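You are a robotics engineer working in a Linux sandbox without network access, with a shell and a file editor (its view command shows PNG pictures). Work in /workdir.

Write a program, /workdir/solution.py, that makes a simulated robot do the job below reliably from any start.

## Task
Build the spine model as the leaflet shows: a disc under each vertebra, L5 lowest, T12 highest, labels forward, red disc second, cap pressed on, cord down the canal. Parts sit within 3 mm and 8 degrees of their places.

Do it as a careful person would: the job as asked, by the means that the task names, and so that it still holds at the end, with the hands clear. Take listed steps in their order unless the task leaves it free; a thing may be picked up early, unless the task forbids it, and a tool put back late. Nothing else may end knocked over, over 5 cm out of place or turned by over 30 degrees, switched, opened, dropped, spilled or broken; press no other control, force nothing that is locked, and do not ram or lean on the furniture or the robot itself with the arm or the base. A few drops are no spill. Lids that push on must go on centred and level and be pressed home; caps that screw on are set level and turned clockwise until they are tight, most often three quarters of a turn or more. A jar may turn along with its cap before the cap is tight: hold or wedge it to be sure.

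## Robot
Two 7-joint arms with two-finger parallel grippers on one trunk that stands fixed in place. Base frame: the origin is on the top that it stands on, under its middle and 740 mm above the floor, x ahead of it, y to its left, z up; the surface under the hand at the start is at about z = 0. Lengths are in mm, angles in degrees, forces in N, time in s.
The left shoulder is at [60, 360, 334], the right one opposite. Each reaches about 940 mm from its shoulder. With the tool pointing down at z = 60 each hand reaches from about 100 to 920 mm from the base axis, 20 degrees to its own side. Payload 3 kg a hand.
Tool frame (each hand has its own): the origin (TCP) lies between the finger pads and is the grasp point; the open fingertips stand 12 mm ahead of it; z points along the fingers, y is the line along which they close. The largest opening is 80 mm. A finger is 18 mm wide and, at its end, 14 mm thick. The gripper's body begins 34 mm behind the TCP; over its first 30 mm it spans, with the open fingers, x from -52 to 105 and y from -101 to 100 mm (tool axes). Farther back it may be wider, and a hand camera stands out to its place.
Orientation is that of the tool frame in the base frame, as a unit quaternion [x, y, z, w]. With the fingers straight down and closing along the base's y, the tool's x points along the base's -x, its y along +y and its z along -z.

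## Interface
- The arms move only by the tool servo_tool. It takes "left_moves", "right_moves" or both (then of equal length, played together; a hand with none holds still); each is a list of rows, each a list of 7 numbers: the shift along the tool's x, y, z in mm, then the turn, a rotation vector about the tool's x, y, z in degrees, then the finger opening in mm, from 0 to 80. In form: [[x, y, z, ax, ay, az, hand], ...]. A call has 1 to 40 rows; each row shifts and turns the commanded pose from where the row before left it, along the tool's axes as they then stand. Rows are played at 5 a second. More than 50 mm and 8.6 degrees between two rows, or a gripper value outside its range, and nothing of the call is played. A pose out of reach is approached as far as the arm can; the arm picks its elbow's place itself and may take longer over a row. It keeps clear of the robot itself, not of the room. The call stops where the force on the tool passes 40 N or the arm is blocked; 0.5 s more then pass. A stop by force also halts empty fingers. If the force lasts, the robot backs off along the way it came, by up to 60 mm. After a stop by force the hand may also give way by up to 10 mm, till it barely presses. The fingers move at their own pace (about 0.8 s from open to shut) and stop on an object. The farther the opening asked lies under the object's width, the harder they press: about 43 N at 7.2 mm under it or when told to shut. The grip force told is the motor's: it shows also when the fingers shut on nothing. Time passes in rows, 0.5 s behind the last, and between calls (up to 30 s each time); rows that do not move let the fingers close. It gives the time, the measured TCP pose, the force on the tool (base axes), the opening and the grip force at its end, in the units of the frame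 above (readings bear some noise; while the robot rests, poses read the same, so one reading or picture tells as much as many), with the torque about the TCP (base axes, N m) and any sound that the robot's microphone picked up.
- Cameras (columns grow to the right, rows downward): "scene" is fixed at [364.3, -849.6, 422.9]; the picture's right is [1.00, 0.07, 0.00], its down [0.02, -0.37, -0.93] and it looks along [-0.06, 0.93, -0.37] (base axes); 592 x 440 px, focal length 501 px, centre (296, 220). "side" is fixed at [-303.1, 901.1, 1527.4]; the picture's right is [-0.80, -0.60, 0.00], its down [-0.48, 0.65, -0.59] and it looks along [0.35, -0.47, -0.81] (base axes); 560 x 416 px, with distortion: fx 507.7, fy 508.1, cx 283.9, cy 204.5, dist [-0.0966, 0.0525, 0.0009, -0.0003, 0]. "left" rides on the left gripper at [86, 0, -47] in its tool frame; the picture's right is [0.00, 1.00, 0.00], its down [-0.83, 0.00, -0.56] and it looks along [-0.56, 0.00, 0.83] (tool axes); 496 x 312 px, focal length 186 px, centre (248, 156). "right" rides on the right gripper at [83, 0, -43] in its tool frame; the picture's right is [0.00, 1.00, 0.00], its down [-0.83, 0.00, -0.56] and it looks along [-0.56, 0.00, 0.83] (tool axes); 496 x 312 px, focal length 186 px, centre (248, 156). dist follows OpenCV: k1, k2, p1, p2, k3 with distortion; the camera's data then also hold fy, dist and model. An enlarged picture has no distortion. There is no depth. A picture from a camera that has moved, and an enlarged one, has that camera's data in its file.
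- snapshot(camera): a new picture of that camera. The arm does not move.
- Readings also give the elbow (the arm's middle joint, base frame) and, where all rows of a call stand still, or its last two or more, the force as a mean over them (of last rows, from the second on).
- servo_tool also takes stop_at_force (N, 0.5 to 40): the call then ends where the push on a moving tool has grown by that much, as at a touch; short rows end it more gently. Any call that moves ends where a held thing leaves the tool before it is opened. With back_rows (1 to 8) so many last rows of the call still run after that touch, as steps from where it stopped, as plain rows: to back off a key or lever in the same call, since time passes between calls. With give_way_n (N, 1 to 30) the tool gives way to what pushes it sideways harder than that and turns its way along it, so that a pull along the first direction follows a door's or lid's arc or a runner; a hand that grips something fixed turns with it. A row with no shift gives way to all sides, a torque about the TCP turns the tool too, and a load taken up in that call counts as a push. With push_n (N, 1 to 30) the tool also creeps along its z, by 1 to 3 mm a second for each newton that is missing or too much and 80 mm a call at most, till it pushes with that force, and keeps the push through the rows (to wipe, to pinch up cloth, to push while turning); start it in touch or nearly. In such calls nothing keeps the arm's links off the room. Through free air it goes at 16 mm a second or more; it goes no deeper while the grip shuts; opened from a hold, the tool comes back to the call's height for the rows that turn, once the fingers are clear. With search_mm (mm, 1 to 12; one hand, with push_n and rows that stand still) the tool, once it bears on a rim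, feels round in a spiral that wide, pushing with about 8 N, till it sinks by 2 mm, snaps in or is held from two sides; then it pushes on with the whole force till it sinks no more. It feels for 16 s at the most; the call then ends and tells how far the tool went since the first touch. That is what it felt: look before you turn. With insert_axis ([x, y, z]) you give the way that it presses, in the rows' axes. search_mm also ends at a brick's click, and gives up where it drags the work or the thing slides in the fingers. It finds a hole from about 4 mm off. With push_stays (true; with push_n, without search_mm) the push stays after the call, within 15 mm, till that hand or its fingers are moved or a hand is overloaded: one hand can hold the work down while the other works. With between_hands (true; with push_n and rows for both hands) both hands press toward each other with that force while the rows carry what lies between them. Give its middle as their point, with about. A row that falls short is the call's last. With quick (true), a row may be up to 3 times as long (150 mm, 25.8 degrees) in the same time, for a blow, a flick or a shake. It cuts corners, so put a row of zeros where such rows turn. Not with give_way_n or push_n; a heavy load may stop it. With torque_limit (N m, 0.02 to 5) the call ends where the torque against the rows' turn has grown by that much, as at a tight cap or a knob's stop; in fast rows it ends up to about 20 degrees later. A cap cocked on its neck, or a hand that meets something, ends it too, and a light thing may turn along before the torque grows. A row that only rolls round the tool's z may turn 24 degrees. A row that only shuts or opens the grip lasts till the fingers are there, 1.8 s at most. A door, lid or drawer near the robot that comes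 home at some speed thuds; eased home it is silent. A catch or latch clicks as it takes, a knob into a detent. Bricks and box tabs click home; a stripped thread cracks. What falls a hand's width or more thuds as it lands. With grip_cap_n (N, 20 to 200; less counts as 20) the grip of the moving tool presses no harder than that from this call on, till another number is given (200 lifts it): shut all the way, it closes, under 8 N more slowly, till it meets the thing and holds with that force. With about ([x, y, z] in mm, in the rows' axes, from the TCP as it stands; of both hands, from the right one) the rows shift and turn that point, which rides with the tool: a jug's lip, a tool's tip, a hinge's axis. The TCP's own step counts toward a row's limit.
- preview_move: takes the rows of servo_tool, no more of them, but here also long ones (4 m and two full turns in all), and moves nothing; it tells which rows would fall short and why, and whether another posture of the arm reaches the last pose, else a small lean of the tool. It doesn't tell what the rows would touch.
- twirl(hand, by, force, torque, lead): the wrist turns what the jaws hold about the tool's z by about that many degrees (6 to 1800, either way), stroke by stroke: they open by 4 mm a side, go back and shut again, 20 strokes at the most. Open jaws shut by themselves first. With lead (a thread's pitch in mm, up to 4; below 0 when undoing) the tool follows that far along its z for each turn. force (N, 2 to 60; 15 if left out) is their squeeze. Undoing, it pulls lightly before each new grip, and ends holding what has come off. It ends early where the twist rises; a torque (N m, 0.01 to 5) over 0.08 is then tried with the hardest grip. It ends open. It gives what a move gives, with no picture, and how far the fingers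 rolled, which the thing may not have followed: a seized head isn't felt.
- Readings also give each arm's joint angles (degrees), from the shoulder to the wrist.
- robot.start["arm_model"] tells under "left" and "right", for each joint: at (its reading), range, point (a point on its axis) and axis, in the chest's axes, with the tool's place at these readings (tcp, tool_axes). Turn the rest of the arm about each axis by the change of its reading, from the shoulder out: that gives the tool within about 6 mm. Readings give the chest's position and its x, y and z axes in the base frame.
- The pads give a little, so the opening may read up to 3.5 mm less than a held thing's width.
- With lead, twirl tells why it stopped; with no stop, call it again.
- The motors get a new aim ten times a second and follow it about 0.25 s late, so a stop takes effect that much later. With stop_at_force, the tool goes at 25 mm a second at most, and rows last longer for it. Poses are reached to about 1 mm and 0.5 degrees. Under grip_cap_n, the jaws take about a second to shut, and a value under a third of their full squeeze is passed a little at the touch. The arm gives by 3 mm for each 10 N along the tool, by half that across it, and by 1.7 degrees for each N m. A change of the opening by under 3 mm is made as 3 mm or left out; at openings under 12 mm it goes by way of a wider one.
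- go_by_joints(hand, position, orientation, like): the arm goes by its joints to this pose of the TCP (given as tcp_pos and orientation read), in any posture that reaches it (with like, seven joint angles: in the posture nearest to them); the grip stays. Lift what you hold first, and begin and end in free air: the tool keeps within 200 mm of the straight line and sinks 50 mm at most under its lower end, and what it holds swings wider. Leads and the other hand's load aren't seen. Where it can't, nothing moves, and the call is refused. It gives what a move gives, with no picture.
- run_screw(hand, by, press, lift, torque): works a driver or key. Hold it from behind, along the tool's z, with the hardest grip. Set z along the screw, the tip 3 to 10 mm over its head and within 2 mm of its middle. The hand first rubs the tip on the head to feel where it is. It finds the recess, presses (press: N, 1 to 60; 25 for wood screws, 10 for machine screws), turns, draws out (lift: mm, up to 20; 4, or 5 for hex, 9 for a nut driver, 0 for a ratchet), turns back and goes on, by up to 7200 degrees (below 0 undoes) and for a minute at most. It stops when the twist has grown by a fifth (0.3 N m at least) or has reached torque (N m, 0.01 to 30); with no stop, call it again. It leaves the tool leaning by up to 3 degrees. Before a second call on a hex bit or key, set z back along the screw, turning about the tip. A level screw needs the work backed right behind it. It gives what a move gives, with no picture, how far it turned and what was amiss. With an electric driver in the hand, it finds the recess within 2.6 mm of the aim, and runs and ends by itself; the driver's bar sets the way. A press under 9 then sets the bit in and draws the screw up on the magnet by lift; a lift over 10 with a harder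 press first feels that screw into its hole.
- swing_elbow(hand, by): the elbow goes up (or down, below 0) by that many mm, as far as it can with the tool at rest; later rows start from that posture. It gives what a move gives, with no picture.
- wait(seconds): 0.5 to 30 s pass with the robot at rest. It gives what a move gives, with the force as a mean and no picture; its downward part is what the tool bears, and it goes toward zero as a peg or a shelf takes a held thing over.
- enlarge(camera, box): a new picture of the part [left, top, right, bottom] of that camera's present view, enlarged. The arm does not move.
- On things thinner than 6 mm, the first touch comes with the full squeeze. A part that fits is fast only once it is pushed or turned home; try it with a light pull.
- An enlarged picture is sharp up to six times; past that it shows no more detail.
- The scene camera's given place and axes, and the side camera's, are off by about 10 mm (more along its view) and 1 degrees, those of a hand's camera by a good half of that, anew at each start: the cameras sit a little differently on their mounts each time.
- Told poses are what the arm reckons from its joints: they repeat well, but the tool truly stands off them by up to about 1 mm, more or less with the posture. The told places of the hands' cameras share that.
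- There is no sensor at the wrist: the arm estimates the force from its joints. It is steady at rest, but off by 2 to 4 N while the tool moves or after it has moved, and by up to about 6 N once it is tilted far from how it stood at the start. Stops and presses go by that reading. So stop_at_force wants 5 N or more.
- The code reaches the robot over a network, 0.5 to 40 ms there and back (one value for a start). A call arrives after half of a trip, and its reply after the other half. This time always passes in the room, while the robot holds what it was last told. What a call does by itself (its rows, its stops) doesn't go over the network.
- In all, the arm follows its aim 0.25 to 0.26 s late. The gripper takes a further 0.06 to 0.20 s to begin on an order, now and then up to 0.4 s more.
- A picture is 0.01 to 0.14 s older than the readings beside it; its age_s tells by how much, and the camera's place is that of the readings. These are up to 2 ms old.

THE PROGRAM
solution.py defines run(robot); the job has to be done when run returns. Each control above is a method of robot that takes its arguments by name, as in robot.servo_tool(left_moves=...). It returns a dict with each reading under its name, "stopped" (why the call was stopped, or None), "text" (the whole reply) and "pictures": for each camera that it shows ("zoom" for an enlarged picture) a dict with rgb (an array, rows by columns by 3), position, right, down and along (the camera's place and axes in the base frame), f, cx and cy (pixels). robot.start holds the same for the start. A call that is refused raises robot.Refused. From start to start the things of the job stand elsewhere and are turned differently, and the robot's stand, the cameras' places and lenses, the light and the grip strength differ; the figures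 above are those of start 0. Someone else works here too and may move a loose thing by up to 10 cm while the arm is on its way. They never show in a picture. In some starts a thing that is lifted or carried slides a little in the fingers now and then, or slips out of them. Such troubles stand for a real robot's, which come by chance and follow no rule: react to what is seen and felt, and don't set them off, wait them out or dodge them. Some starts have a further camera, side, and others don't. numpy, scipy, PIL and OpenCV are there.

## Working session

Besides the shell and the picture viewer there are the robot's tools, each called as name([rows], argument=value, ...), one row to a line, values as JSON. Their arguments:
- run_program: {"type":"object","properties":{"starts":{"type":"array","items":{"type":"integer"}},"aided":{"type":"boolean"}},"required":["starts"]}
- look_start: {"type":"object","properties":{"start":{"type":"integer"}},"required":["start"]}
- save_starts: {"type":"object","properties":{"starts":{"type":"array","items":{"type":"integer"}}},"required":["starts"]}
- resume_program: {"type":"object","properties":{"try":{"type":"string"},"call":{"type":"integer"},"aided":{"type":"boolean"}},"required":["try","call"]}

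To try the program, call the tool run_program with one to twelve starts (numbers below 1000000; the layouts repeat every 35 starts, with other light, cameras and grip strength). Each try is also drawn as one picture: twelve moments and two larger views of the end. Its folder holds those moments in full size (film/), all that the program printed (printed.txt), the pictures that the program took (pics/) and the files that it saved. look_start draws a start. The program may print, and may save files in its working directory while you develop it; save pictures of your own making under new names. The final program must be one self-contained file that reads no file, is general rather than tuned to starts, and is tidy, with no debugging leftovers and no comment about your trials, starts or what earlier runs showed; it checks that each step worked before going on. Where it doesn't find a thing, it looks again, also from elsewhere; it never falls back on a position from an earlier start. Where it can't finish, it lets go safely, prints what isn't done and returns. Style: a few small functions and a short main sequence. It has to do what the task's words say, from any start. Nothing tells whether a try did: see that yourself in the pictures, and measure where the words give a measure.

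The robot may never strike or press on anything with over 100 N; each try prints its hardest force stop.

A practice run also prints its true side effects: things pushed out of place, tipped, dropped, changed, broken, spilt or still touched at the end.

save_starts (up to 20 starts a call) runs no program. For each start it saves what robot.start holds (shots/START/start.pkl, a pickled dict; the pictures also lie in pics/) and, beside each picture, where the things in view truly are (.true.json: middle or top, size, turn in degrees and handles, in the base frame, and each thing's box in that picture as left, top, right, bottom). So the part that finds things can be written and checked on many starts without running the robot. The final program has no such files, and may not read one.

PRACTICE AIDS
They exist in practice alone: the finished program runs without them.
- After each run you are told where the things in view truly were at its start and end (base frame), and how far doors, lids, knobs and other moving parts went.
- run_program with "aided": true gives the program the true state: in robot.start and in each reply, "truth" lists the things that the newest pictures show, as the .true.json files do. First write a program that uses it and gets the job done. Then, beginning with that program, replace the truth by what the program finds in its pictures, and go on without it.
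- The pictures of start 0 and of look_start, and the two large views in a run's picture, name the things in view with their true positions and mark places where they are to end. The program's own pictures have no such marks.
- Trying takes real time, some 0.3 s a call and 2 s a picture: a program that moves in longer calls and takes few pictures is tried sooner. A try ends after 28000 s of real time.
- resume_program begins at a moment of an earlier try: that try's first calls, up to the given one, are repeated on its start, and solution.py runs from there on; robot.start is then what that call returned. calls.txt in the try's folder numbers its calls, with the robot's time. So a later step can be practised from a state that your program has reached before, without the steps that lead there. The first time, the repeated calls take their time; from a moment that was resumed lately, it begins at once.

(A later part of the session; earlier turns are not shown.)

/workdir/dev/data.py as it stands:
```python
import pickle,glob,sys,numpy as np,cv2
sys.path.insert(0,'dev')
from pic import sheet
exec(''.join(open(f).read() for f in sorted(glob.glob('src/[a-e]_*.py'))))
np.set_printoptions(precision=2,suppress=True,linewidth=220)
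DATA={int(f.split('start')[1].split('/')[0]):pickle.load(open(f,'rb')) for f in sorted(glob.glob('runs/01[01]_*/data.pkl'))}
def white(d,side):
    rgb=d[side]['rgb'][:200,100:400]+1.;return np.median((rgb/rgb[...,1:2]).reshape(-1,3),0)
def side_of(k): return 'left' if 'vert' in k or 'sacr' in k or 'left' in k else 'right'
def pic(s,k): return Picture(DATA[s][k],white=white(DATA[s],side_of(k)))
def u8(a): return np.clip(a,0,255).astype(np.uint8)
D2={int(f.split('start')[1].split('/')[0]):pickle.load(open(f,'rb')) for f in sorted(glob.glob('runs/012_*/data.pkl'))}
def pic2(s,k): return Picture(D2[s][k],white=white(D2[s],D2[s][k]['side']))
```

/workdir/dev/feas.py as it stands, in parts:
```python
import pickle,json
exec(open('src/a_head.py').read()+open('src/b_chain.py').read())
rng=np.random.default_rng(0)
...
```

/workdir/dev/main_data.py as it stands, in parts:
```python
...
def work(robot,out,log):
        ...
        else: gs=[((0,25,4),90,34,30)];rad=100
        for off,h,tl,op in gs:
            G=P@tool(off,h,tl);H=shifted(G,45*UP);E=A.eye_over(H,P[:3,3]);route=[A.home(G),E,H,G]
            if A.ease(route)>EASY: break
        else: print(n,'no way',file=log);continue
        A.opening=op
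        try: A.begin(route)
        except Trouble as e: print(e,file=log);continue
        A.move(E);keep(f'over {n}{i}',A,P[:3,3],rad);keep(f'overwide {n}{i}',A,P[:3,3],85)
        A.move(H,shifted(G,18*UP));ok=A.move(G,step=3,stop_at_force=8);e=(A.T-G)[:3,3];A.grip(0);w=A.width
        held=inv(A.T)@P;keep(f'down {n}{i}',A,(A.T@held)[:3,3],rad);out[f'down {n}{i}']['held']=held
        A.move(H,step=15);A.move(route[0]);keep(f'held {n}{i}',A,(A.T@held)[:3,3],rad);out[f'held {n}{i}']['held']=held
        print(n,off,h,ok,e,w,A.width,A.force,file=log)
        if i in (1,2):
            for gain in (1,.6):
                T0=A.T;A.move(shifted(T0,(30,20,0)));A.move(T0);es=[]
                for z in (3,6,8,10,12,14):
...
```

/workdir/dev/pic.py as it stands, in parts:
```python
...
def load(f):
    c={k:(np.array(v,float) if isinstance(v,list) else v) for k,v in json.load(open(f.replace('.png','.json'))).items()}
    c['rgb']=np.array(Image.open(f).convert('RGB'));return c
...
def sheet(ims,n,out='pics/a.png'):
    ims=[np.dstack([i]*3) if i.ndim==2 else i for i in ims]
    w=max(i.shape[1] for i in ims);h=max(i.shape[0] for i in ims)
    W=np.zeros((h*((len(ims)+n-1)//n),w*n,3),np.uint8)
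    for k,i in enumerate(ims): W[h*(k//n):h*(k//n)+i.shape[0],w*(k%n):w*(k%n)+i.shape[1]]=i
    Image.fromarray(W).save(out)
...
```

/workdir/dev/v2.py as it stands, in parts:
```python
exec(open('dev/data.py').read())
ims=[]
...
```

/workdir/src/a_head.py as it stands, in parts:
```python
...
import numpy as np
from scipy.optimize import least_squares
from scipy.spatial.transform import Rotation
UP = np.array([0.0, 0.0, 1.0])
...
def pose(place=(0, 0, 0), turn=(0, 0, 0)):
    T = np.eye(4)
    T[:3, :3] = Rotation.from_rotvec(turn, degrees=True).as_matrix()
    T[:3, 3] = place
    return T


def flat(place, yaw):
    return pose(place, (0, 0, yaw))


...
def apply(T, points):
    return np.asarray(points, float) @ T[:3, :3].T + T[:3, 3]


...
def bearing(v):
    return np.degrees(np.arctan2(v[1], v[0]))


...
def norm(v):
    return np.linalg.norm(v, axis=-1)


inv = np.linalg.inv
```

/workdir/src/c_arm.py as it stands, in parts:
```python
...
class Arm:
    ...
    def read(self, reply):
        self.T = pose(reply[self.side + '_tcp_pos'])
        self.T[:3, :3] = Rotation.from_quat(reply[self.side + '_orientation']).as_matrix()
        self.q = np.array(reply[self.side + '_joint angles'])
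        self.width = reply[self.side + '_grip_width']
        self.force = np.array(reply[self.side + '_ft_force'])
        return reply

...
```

View /workdir/pics/a.png

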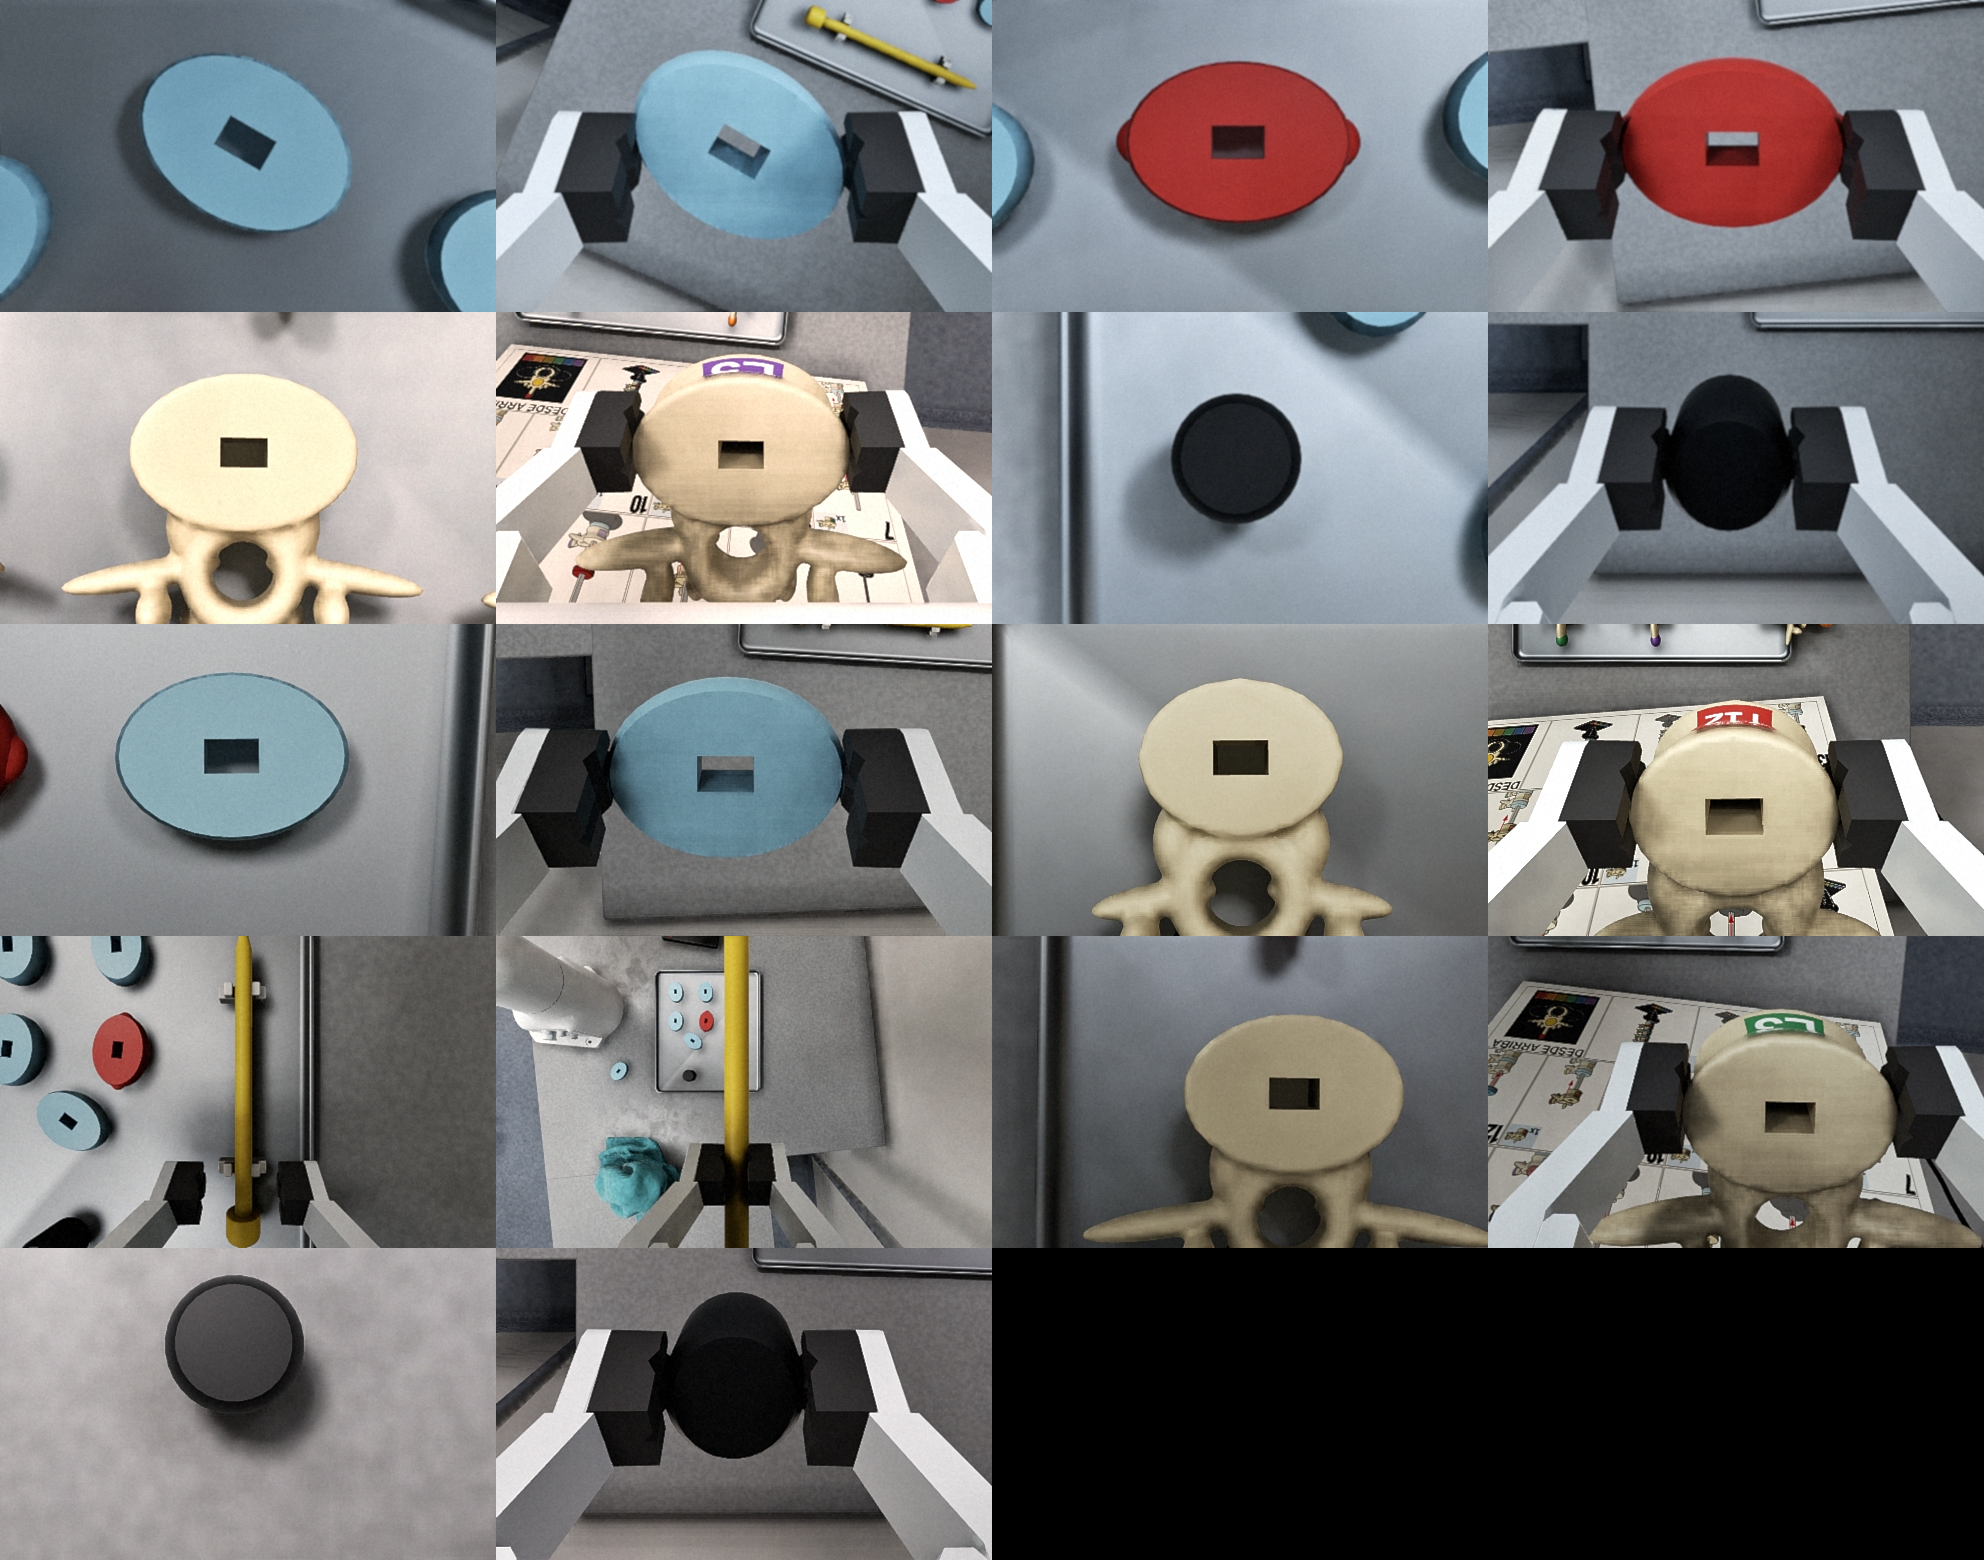

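```bash
cd /workdir && python - <<'E'
s=open('src/a_head.py').read()
s=s.replace("from scipy.optimize","from scipy import ndimage\nfrom scipy.optimize")
open('src/a_head.py','w').write(s)
E
cat > src/d_pic.py <<'E'
# ---------------------------------------------------------------- pictures

# Hue, its tolerance and the least saturation of each colour.
COLOURS = {'purple': (277, 30, 0.25), 'blue': (216, 14, 0.45), 'green': (133, 28, 0.3), 'yellow': (49, 14, 0.55),
           'orange': (25, 10, 0.58), 'red': (0, 15, 0.45), 'sky': (194, 18, 0.1), 'cream': (45, 25, 0.05)}
LEVELS = {'L5': 'purple', 'L4': 'blue', 'L3': 'green', 'L2': 'yellow', 'L1': 'orange', 'T12': 'red'}


def told_pose(data):
    T = pose(data['position'])
    T[:3, :3] = Rotation.from_matrix(np.column_stack([data['right'], data['down'], data['along']])).as_matrix()
    return T


class Picture:
    def __init__(self, data, fix=np.eye(4), white=1):
        self.rgb = ((data['rgb'] + 1.0) / white).astype(np.float32)
        self.f, self.centre = data['f'], np.array([data['cx'], data['cy']])
        self.told = told_pose(data)
        self.pose = self.told @ fix

    def pixels(self, points):
        p = apply(inv(self.pose), points)
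        return self.centre + self.f * p[..., :2] / np.maximum(p[..., 2:], 1)

    def colours(self, points):
        """The colour seen at each point of a grid of points; black outside the picture."""
        return cv2.remap(self.rgb, (self.pixels(points) - 0.5).astype(np.float32), None, cv2.INTER_LINEAR)


def coloured(rgb, colour):
    hue, tolerance, least = COLOURS[colour]
    h, s, v = cv2.split(cv2.cvtColor(rgb, cv2.COLOR_RGB2HSV))
    return (np.abs((h - hue + 180) % 360 - 180) < tolerance) & (s > least) & (v > 25)


class Plan:
    """What a picture shows on the x-y plane of a pose, as a square map around the pose's origin."""

    def __init__(self, picture, T, half, mm):
        steps = np.arange(-half, half + mm / 2, mm)
        self.mm = mm
        self.points = apply(T, np.stack([*np.meshgrid(steps, steps), np.zeros((len(steps),) * 2)], -1))
        self.rgb = picture.colours(self.points)
        self.value = self.rgb.max(2)

    def ring(self, inner, outer):
        n = int(outer / self.mm)
        r = np.hypot(*np.mgrid[-n:n + 1, -n:n + 1]) * self.mm
        return ((r >= inner) & (r <= outer)).astype(np.uint8)

    def mean(self, values, inner, outer):
        """The mean of a map over a ring around each of its points."""
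        ring = self.ring(inner, outer)
        return cv2.filter2D(values.astype(np.float32), -1, ring / ring.sum(), borderType=cv2.BORDER_CONSTANT)

    def blobs(self, mask, least, most, seeds=True):
        """The points of each patch of the mask whose area lies between the bounds and that holds a seed."""
        labels, _ = ndimage.label(mask)
        areas = np.bincount(labels.ravel()) * self.mm ** 2
        return [self.points[labels == k] for k in np.unique(labels[mask & seeds]) if least < areas[k] < most]


def pose_along(points):
    """The level pose in the middle of the points, with its x along their greatest spread."""
    return flat(points.mean(0), bearing(np.linalg.eigh(np.cov(points[:, :2].T))[1][:, 1]))


# ---------------------------------------------------------------- fitting outlines
# An outline is an array (n, 2, 3): points, and level normals that lead from the plain side of the edge to the other.

def oval(a, b, z=0):
    angle = np.linspace(0, 2 * np.pi, 72, endpoint=False)
    normals = np.column_stack([np.cos(angle), np.sin(angle), 0 * angle])
    stretched = normals * (a, b, 0)
    return np.stack([stretched / norm(stretched)[:, None] * (a, b, 0) + z * UP, normals], 1)


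def line(a, b, n):
    normal = np.cross(UP, np.subtract(b, a))
    return np.stack(np.broadcast_arrays(np.linspace(a, b, n + 2)[1:-1], normal / norm(normal)), 1)


def box(a, b):
    corners = np.array([(a, b, 0), (-a, b, 0), (-a, -b, 0), (a, -b, 0), (a, b, 0)])
    return np.vstack([line(p, q, int(1.6 * norm(q - p))) for p, q in zip(corners, corners[1:])])


def silhouette(rings, eye):
    """The outline that a pile of level ovals shows to an eye above it."""
    ovals = np.array([oval(*ring) for ring in rings])
    rays = ovals[:, :, 0] - eye
    outermost = np.argmax((rays * ovals[:, :, 1]).sum(-1) / -rays[..., 2], 0)
    return ovals[outermost, np.arange(len(outermost))]


def edges(picture, T, outline, reach):
    """The outline's points that have an edge within reach, and for each the first clear one along its normal."""
    points, normals = outline[:, :1], outline[:, 1:]
    pixel = norm((picture.pose - T)[:3, 3]) / picture.f
    blur = max(0.7 * pixel, reach / 12)
    steps = np.arange(-reach - 2 * blur, reach + 2 * blur, blur / 4)
    strips = [picture.colours(apply(T, points + steps[:, None] * normals + k * blur * np.cross(UP, normals)))
              for k in (-2, -1, 0, 1, 2)]
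    slope = norm(ndimage.gaussian_filter1d(np.log(np.mean(strips, 0) + 30), 4, axis=1, order=1))
    peak = (slope > np.roll(slope, 1, 1)) & (slope >= np.roll(slope, -1, 1)) & (np.abs(steps) <= reach)
    clear = peak & (slope > np.maximum(0.008, 0.45 * (slope * peak).max(1, keepdims=True)))
    found = clear.any(1) & (np.min(strips, (0, 2, 3)) > 0)
    return outline[found], (points[:, 0] + steps[clear.argmax(1), None] * normals[:, 0])[found]


def fit(pictures, T, outline_for, play, reaches=(2.5, 1.2, 0.7)):
    """The pose near T that lays an outline on the pictures' edges, and the share of the outline that then lies on one.

    outline_for gives the outline for an eye at a place in the thing's frame; play tells how far each of the
    pose's three shifts and three turns may be off.
    """
    change = np.zeros(6)
    for reach in reaches:
        now, matches, count = T @ pose(change[:3], change[3:]), [], 0
        for picture in pictures:
            whole = outline_for(apply(inv(now), picture.pose[:3, 3]))
            outline, seen = edges(picture, now, whole, reach)
            at, along = (picture.pixels(apply(now, seen + k * np.cross(UP, outline[:, 1]))) for k in (0, 1))
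            across = (along - at)[:, ::-1] * (1, -1) / norm(along - at)[:, None] ** 2
            matches.append((picture, outline[:, 0], at, across))
            count += len(whole)

        def misses(x):
            moved = T @ pose(x[:3], x[3:])
            return np.concatenate([0.1 * x / play] + [((picture.pixels(apply(moved, points)) - at) * across).sum(1)
                                                     for picture, points, at, across in matches])
        change = least_squares(misses, change, loss='cauchy', f_scale=reach / 5).x
    return T @ pose(change[:3], change[3:]), np.sum(np.abs(misses(change)[6:]) < 0.4 * reach) / count


E
cat > dev/v3.py <<'E'
exec(open('dev/data.py').read())
def P_of(t):
    c=t['centre']
    if 'vert' in t['name']: return flat((c[0],c[1],c[2]+10),t['yaw'])@pose((0,-27,0))
    if 'disc' in t['name']: return flat((c[0],c[1],c[2]+5),t['yaw'])
    if 'cap' in t['name']: return flat((c[0],c[1],c[2]+12),0)
    return flat(c,t['yaw'])
def holes(p,T,half):
    pl=Plan(p,T,half,.7)
    v=cv2.blur(pl.value,(3,3));face=cv2.erode(v,pl.ring(8,12))
    dark=pl.value<.65*cv2.morphologyEx(v,cv2.MORPH_CLOSE,pl.ring(0,5))
    return [pose_along(b) for b in pl.blobs(dark,25,95,(pl.mean(pl.value,0,2.5)<.7*face))]
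def calib(s,side):
    name='purple' if side=='left' else 'bulging'
    P=P_of([t for t in D2[s]['truth'] if name in t['name']][0]);V=[]
    for k in D2[s]:
        if k.startswith('cal'+side):
            p=pic2(s,k);h=min(holes(p,P,30),key=lambda h:norm((h-P)[:3,3]))
            T0=P.copy();T0[:3,3]=h[:3,3]
            T,qual=fit([p],T0,lambda e:box(5,3),(3,3,3,.01,.01,5));V.append((p,p.pixels(T[:3,3]),norm((p.pose-T)[:3,3])/p.f,T))
    def res(x):
        r=[x[:3]/5*.1,x[3:6]/.6*.1]
        for p,uv,mm,T in V:
            p.pose=p.told@pose(x[:3],x[3:6]);r.append((p.pixels(x[6:])-uv)*mm)
        return np.concatenate(r)
    o=least_squares(res,np.r_[np.zeros(6),P[:3,3]]);res(o.x)
    print(s,side,len(V),o.x[:6],o.x[6:]-P[:3,3],'res',o.fun[6:].std().round(3),'sd',np.sqrt(np.diag(inv(o.jac.T@o.jac)))*.1)
    return pose(o.x[:3],o.x[3:6]),V,o.x[6:]
if __name__=='__main__':
  FIX={}
  for s in D2:
    for side in('left','right'):
        FIX[s,side],V,c=calib(s,side)
        o=[]
        for p,uv,mm,T in V[2:]:
            T=flat(c,bearing((p.pose@inv(p.told)@T)[:,0]))
            a,b=(26,18) if side=='left' else (21.7,15.6)
            ol,e=edges(p,T,oval(a,b),1.5);x=least_squares(lambda x:(norm((e[:,:2]-x[2:])/x[:2])-1)*20,[a,b,0,0],loss='cauchy',f_scale=.1).x
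            ol,e=edges(p,T,box(5,3),1);h=[np.median(abs(e[abs(ol[:,1,i])>.5,i])) for i in (0,1)]
            o.append([*x,*h])
        print('   dims',np.median(o,0),np.std(o,0))
  pickle.dump(FIX,open('dev/fix.pkl','wb'))
E
python dev/v3.py
```

```text
2 left 7 [  1.02   5.96 -11.21   0.69   0.14  -0.15] [ 1.47  0.49 -2.45] res 0.087 sd [0.13 0.16 0.21 0.03 0.02 0.03 0.09 0.09 0.22]
   dims [25.8  17.85  0.08 -0.2   5.2   3.17] [0.07 0.07 0.12 0.17 0.03 0.02]
2 right 7 [ 0.91  2.12  3.23 -0.25 -0.08 -0.16] [-0.02  0.28  0.63] res 0.037 sd [0.12 0.15 0.2  0.03 0.02 0.03 0.09 0.09 0.22]
   dims [21.8  15.72 -0.01 -0.05  5.15  3.19] [0.13 0.15 0.1  0.18 0.03 0.03]
27 left 7 [ 0.38  4.3   9.3   0.18 -0.38  0.25] [ 0.73  0.24 -1.51] res 0.099 sd [0.12 0.15 0.21 0.03 0.02 0.03 0.09 0.09 0.23]
   dims [25.44 17.72 -0.08 -0.31  5.25  3.25] [0.11 0.11 0.22 0.18 0.02 0.01]
27 right 6 [ 3.19  4.83  8.58  0.19 -0.21 -0.  ] [ 0.28  0.01 -0.77] res 0.046 sd [0.17 0.19 0.21 0.03 0.02 0.03 0.14 0.14 0.23]
   dims [21.86 15.72  0.   -0.02  5.29  3.29] [0.02 0.06 0.07 0.01 0.02 0.01]
28 left 7 [-10.5    0.91  -1.8   -0.21  -0.59  -0.6 ] [ 1.46 -0.2  -1.85] res 0.112 sd [0.13 0.16 0.2  0.03 0.02 0.03 0.09 0.09 0.22]
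   dims [25.54 17.71  0.19 -0.19  5.18  3.2 ] [0.07 0.08 0.18 0.22 0.02 0.02]
28 right 5 [ 2.21  9.99 10.09 -0.24 -0.22 -0.12] [ 0.94  0.07 -1.43] res 0.04 sd [0.6  0.85 0.84 0.15 0.18 0.15 0.1  0.1  1.26]
   dims [22.2  15.95  0.05 -0.06  5.39  3.35] [0.12 0.04 0.13 0.08 0.02 0.02]
```

```bash
cd /workdir && cat > dev/v4.py <<'E'
__name__='x';exec(open('dev/v3.py').read())
ims=[]
for s in D2:
    for side in('left','right'):
        fix,V,c=calib(s,side);f0=[v[0].f for v in V]
        def res(x):
            r=[x[:3]/8*.1,x[3:6]/.6*.1]
            for (p,uv,mm,T),f in zip(V,f0):
                p.f=f*(1+x[9]/100);p.pose=p.told@pose(x[:3],x[3:6]);r.append((p.pixels(x[6:9])-uv)*mm)
            return np.concatenate(r)
        o=least_squares(res,np.r_[np.zeros(6),c,0]);print('     with f',o.x[:6],o.x[8:],o.fun[6:].std().round(3),np.sqrt(np.diag(inv(o.jac.T@o.jac)))[-1]*.1)
        k=[k for k in D2[s] if k.startswith('held') and D2[s][k]['side']==side and D2[s][k]['width']>40][0]
        p=pic2(s,k);p.pose=p.told@fix
        im=u8(Plan(p,D2[s][k]['T']@pose((9,D2[s][k]['width']/2,0),(0,90,0)),20,.125).rgb);im[160]=im[:,160]=(255,0,0);ims.append(im)
        im=u8(Plan(p,D2[s][k]['T']@pose((9,-D2[s][k]['width']/2,0),(0,90,0)),20,.125).rgb);im[160]=im[:,160]=(255,0,0);ims.append(im[::-1])
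sheet(ims,6)
E
rm pics/a.png; python dev/v4.py
```

```text
2 left 7 [  1.02   5.96 -11.21   0.69   0.14  -0.15] [ 1.47  0.49 -2.45] res 0.087 sd [0.13 0.16 0.21 0.03 0.02 0.03 0.09 0.09 0.22]
     with f [  1.04   5.4  -13.15   0.59   0.14  -0.15] [26.86  0.71] 0.084 1.1504920523645914
2 right 7 [ 0.91  2.12  3.23 -0.25 -0.08 -0.16] [-0.02  0.28  0.63] res 0.037 sd [0.12 0.15 0.2  0.03 0.02 0.03 0.09 0.09 0.22]
     with f [ 0.91  2.37  3.95 -0.21 -0.08 -0.16] [14.94 -0.29] 0.036 1.0554261920465322
27 left 7 [ 0.38  4.3   9.3   0.18 -0.38  0.25] [ 0.73  0.24 -1.51] res 0.099 sd [0.12 0.15 0.21 0.03 0.02 0.03 0.09 0.09 0.23]
     with f [ 0.43  2.7   4.71 -0.08 -0.38  0.25] [26.49  1.9 ] 0.092 1.0786185033683757
27 right 6 [ 3.19  4.83  8.58  0.19 -0.21 -0.  ] [ 0.28  0.01 -0.77] res 0.046 sd [0.17 0.19 0.21 0.03 0.02 0.03 0.14 0.14 0.23]
     with f [ 3.37  3.62  5.   -0.01 -0.22 -0.  ] [11.7   1.47] 0.044 1.348440511518434
28 left 7 [-10.5    0.91  -1.8   -0.21  -0.59  -0.6 ] [ 1.46 -0.2  -1.85] res 0.112 sd [0.13 0.16 0.2  0.03 0.02 0.03 0.09 0.09 0.22]
     with f [-10.77  -0.64  -6.2   -0.45  -0.54  -0.61] [26.4   1.73] 0.1 1.073704390690837
28 right 5 [ 2.21  9.99 10.09 -0.24 -0.22 -0.12] [ 0.94  0.07 -1.43] res 0.04 sd [0.6  0.85 0.84 0.15 0.18 0.15 0.1  0.1  1.26]
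     with f [ 2.07 10.76 11.93 -0.1  -0.18 -0.09] [13.53 -0.68] 0.023 1.1913365556005682
```

View /workdir/pics/a.png

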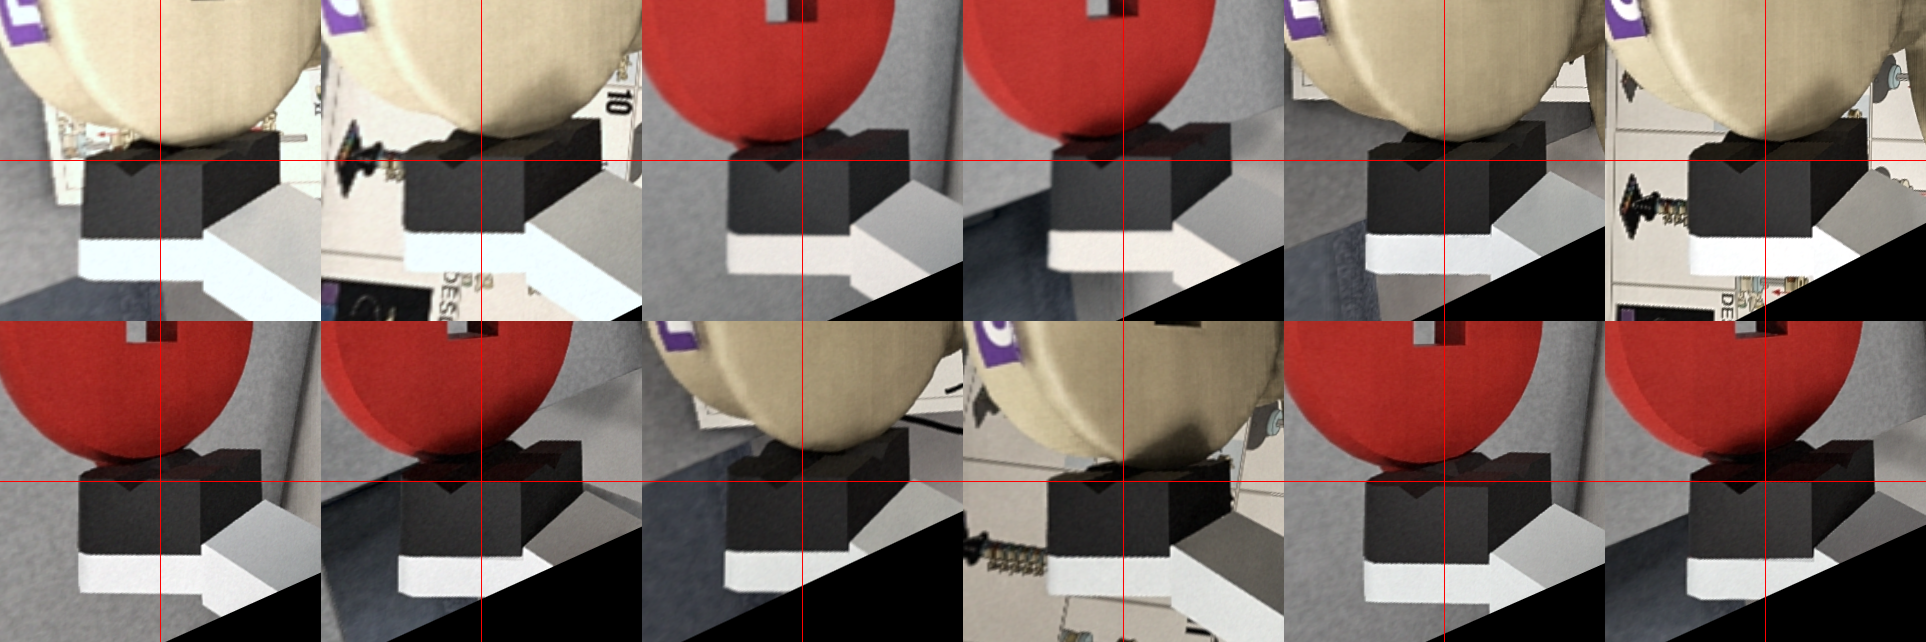

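```bash
cd /workdir && cat > dev/v5.py <<'E'
__name__='x';exec(open('dev/v3.py').read())
FIX=pickle.load(open('dev/fix.pkl','rb'))
def cp(s,k):
    p=pic2(s,k);p.pose=p.told@FIX[s,D2[s][k]['side']];return p
def gridded(p,T,half,mm):
    im=u8(Plan(p,T,half,mm).rgb);o=im.copy()
    for v in range(-(half//10)*10,half+1,10):
        k=int(round((v+half)/mm));o[k]=o[:,k]=(255,0,255) if v==0 else (0,255,0)
    return cv2.addWeighted(im,.7,o,.3,0)
if len(sys.argv)>1:
  ims=[]
  for i in (2,4,6,8,10,12,14,13):
    for s in D2:
        t=D2[s]['truth'][i];k=f"over {t['name']}{i}";p=cp(s,k);P=P_of(t)
        if i<13:
            P[2,3]=28;h=min(holes(p,P,30),key=lambda h:norm((h-P)[:3,3]));P[:3,3]=h[:3,3]
            T,q=fit([p],P,lambda e:box(5.2,3.2),(3,3,.001,.01,.01,5))
            a,b=26-.6*(i-2),18-.35*(i-2)
            ol,e=edges(p,T,oval(a,b),2);x=least_squares(lambda x:(norm((e[:,:2]-x[2:])/x[:2])-1)*20,[a,b,0,0],loss='cauchy',f_scale=.1).x
            print(s,k,x,q)
            if s==28: ims.append(gridded(cp(s,k.replace('over','overwide')),T@pose((0,25,-8)),55,.25))
        elif i==14:
            T,q=fit([p],P,lambda e:oval(13.5,13.5,-2)*[[1],[-1]],(3,3,.001,.01,.01,.01));ol,e=edges(p,T,oval(13.5,13.5,-2)*[[1],[-1]],1);print(s,k,np.median(norm(e[:,:2])),q)
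        elif s!=2: ims.append(gridded(cp(s,k),P,100,.45))
  sheet(ims,4)
E
rm pics/a.png; python dev/v5.py 1
```

```text
2 over purple-tipped vertebra2 [25.51 17.71  0.17 -0.11] 1.0
27 over purple-tipped vertebra2 [25.36 17.68  0.15 -0.1 ] 1.0
28 over purple-tipped vertebra2 [25.41 17.64  0.14 -0.07] 1.0
2 over blue-tipped vertebra4 [24.48 17.22  0.12 -0.06] 1.0
27 over blue-tipped vertebra4 [24.44 17.09  0.05 -0.01] 1.0
28 over blue-tipped vertebra4 [24.38 17.04  0.12 -0.06] 1.0
2 over green-tipped vertebra6 [23.25 16.74  0.07 -0.11] 1.0
27 over green-tipped vertebra6 [22.93 16.66  0.02 -0.05] 1.0
28 over green-tipped vertebra6 [23.15 16.61  0.15 -0.12] 1.0
2 over yellow-tipped vertebra8 [22.14 16.14  0.05 -0.12] 1.0
27 over yellow-tipped vertebra8 [22.02 16.11  0.06 -0.06] 1.0
28 over yellow-tipped vertebra8 [22.01 16.07  0.13 -0.12] 1.0Traceback (most recent call last):
  File "/workdir/dev/v5.py", line 16, in <module>
    P[2,3]=28;h=min(holes(p,P,30),key=lambda h:norm((h-P)[:3,3]));P[:3,3]=h[:3,3]
                ~~~^^^^^^^^^^^^^^^^^^^^^^^^^^^^^^^^^^^^^^^^^^^^^^
ValueError: min() iterable argument is empty
```

View /workdir/pics/a.png

```text
The path /workdir/pics/a.png does not exist. Please provide a valid path.
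```

```bash
cd /workdir && sed -i 's/    for s in D2:/    for s in (27,28):/' dev/v5.py && python dev/v5.py 1 | tail -6
```

```text
27 over orange-tipped vertebra10 [20.8  15.51 -0.1  -0.  ] 1.0
28 over orange-tipped vertebra10 [20.71 15.54  0.16 -0.13] 1.0
27 over red-tipped vertebra12 [19.52 15.12 -0.01 -0.05] 1.0
28 over red-tipped vertebra12 [19.61 15.11  0.13 -0.1 ] 1.0
27 over end cap14 13.133825540434781 0.4305555555555556
28 over end cap14 13.399680227965504 0.875
```

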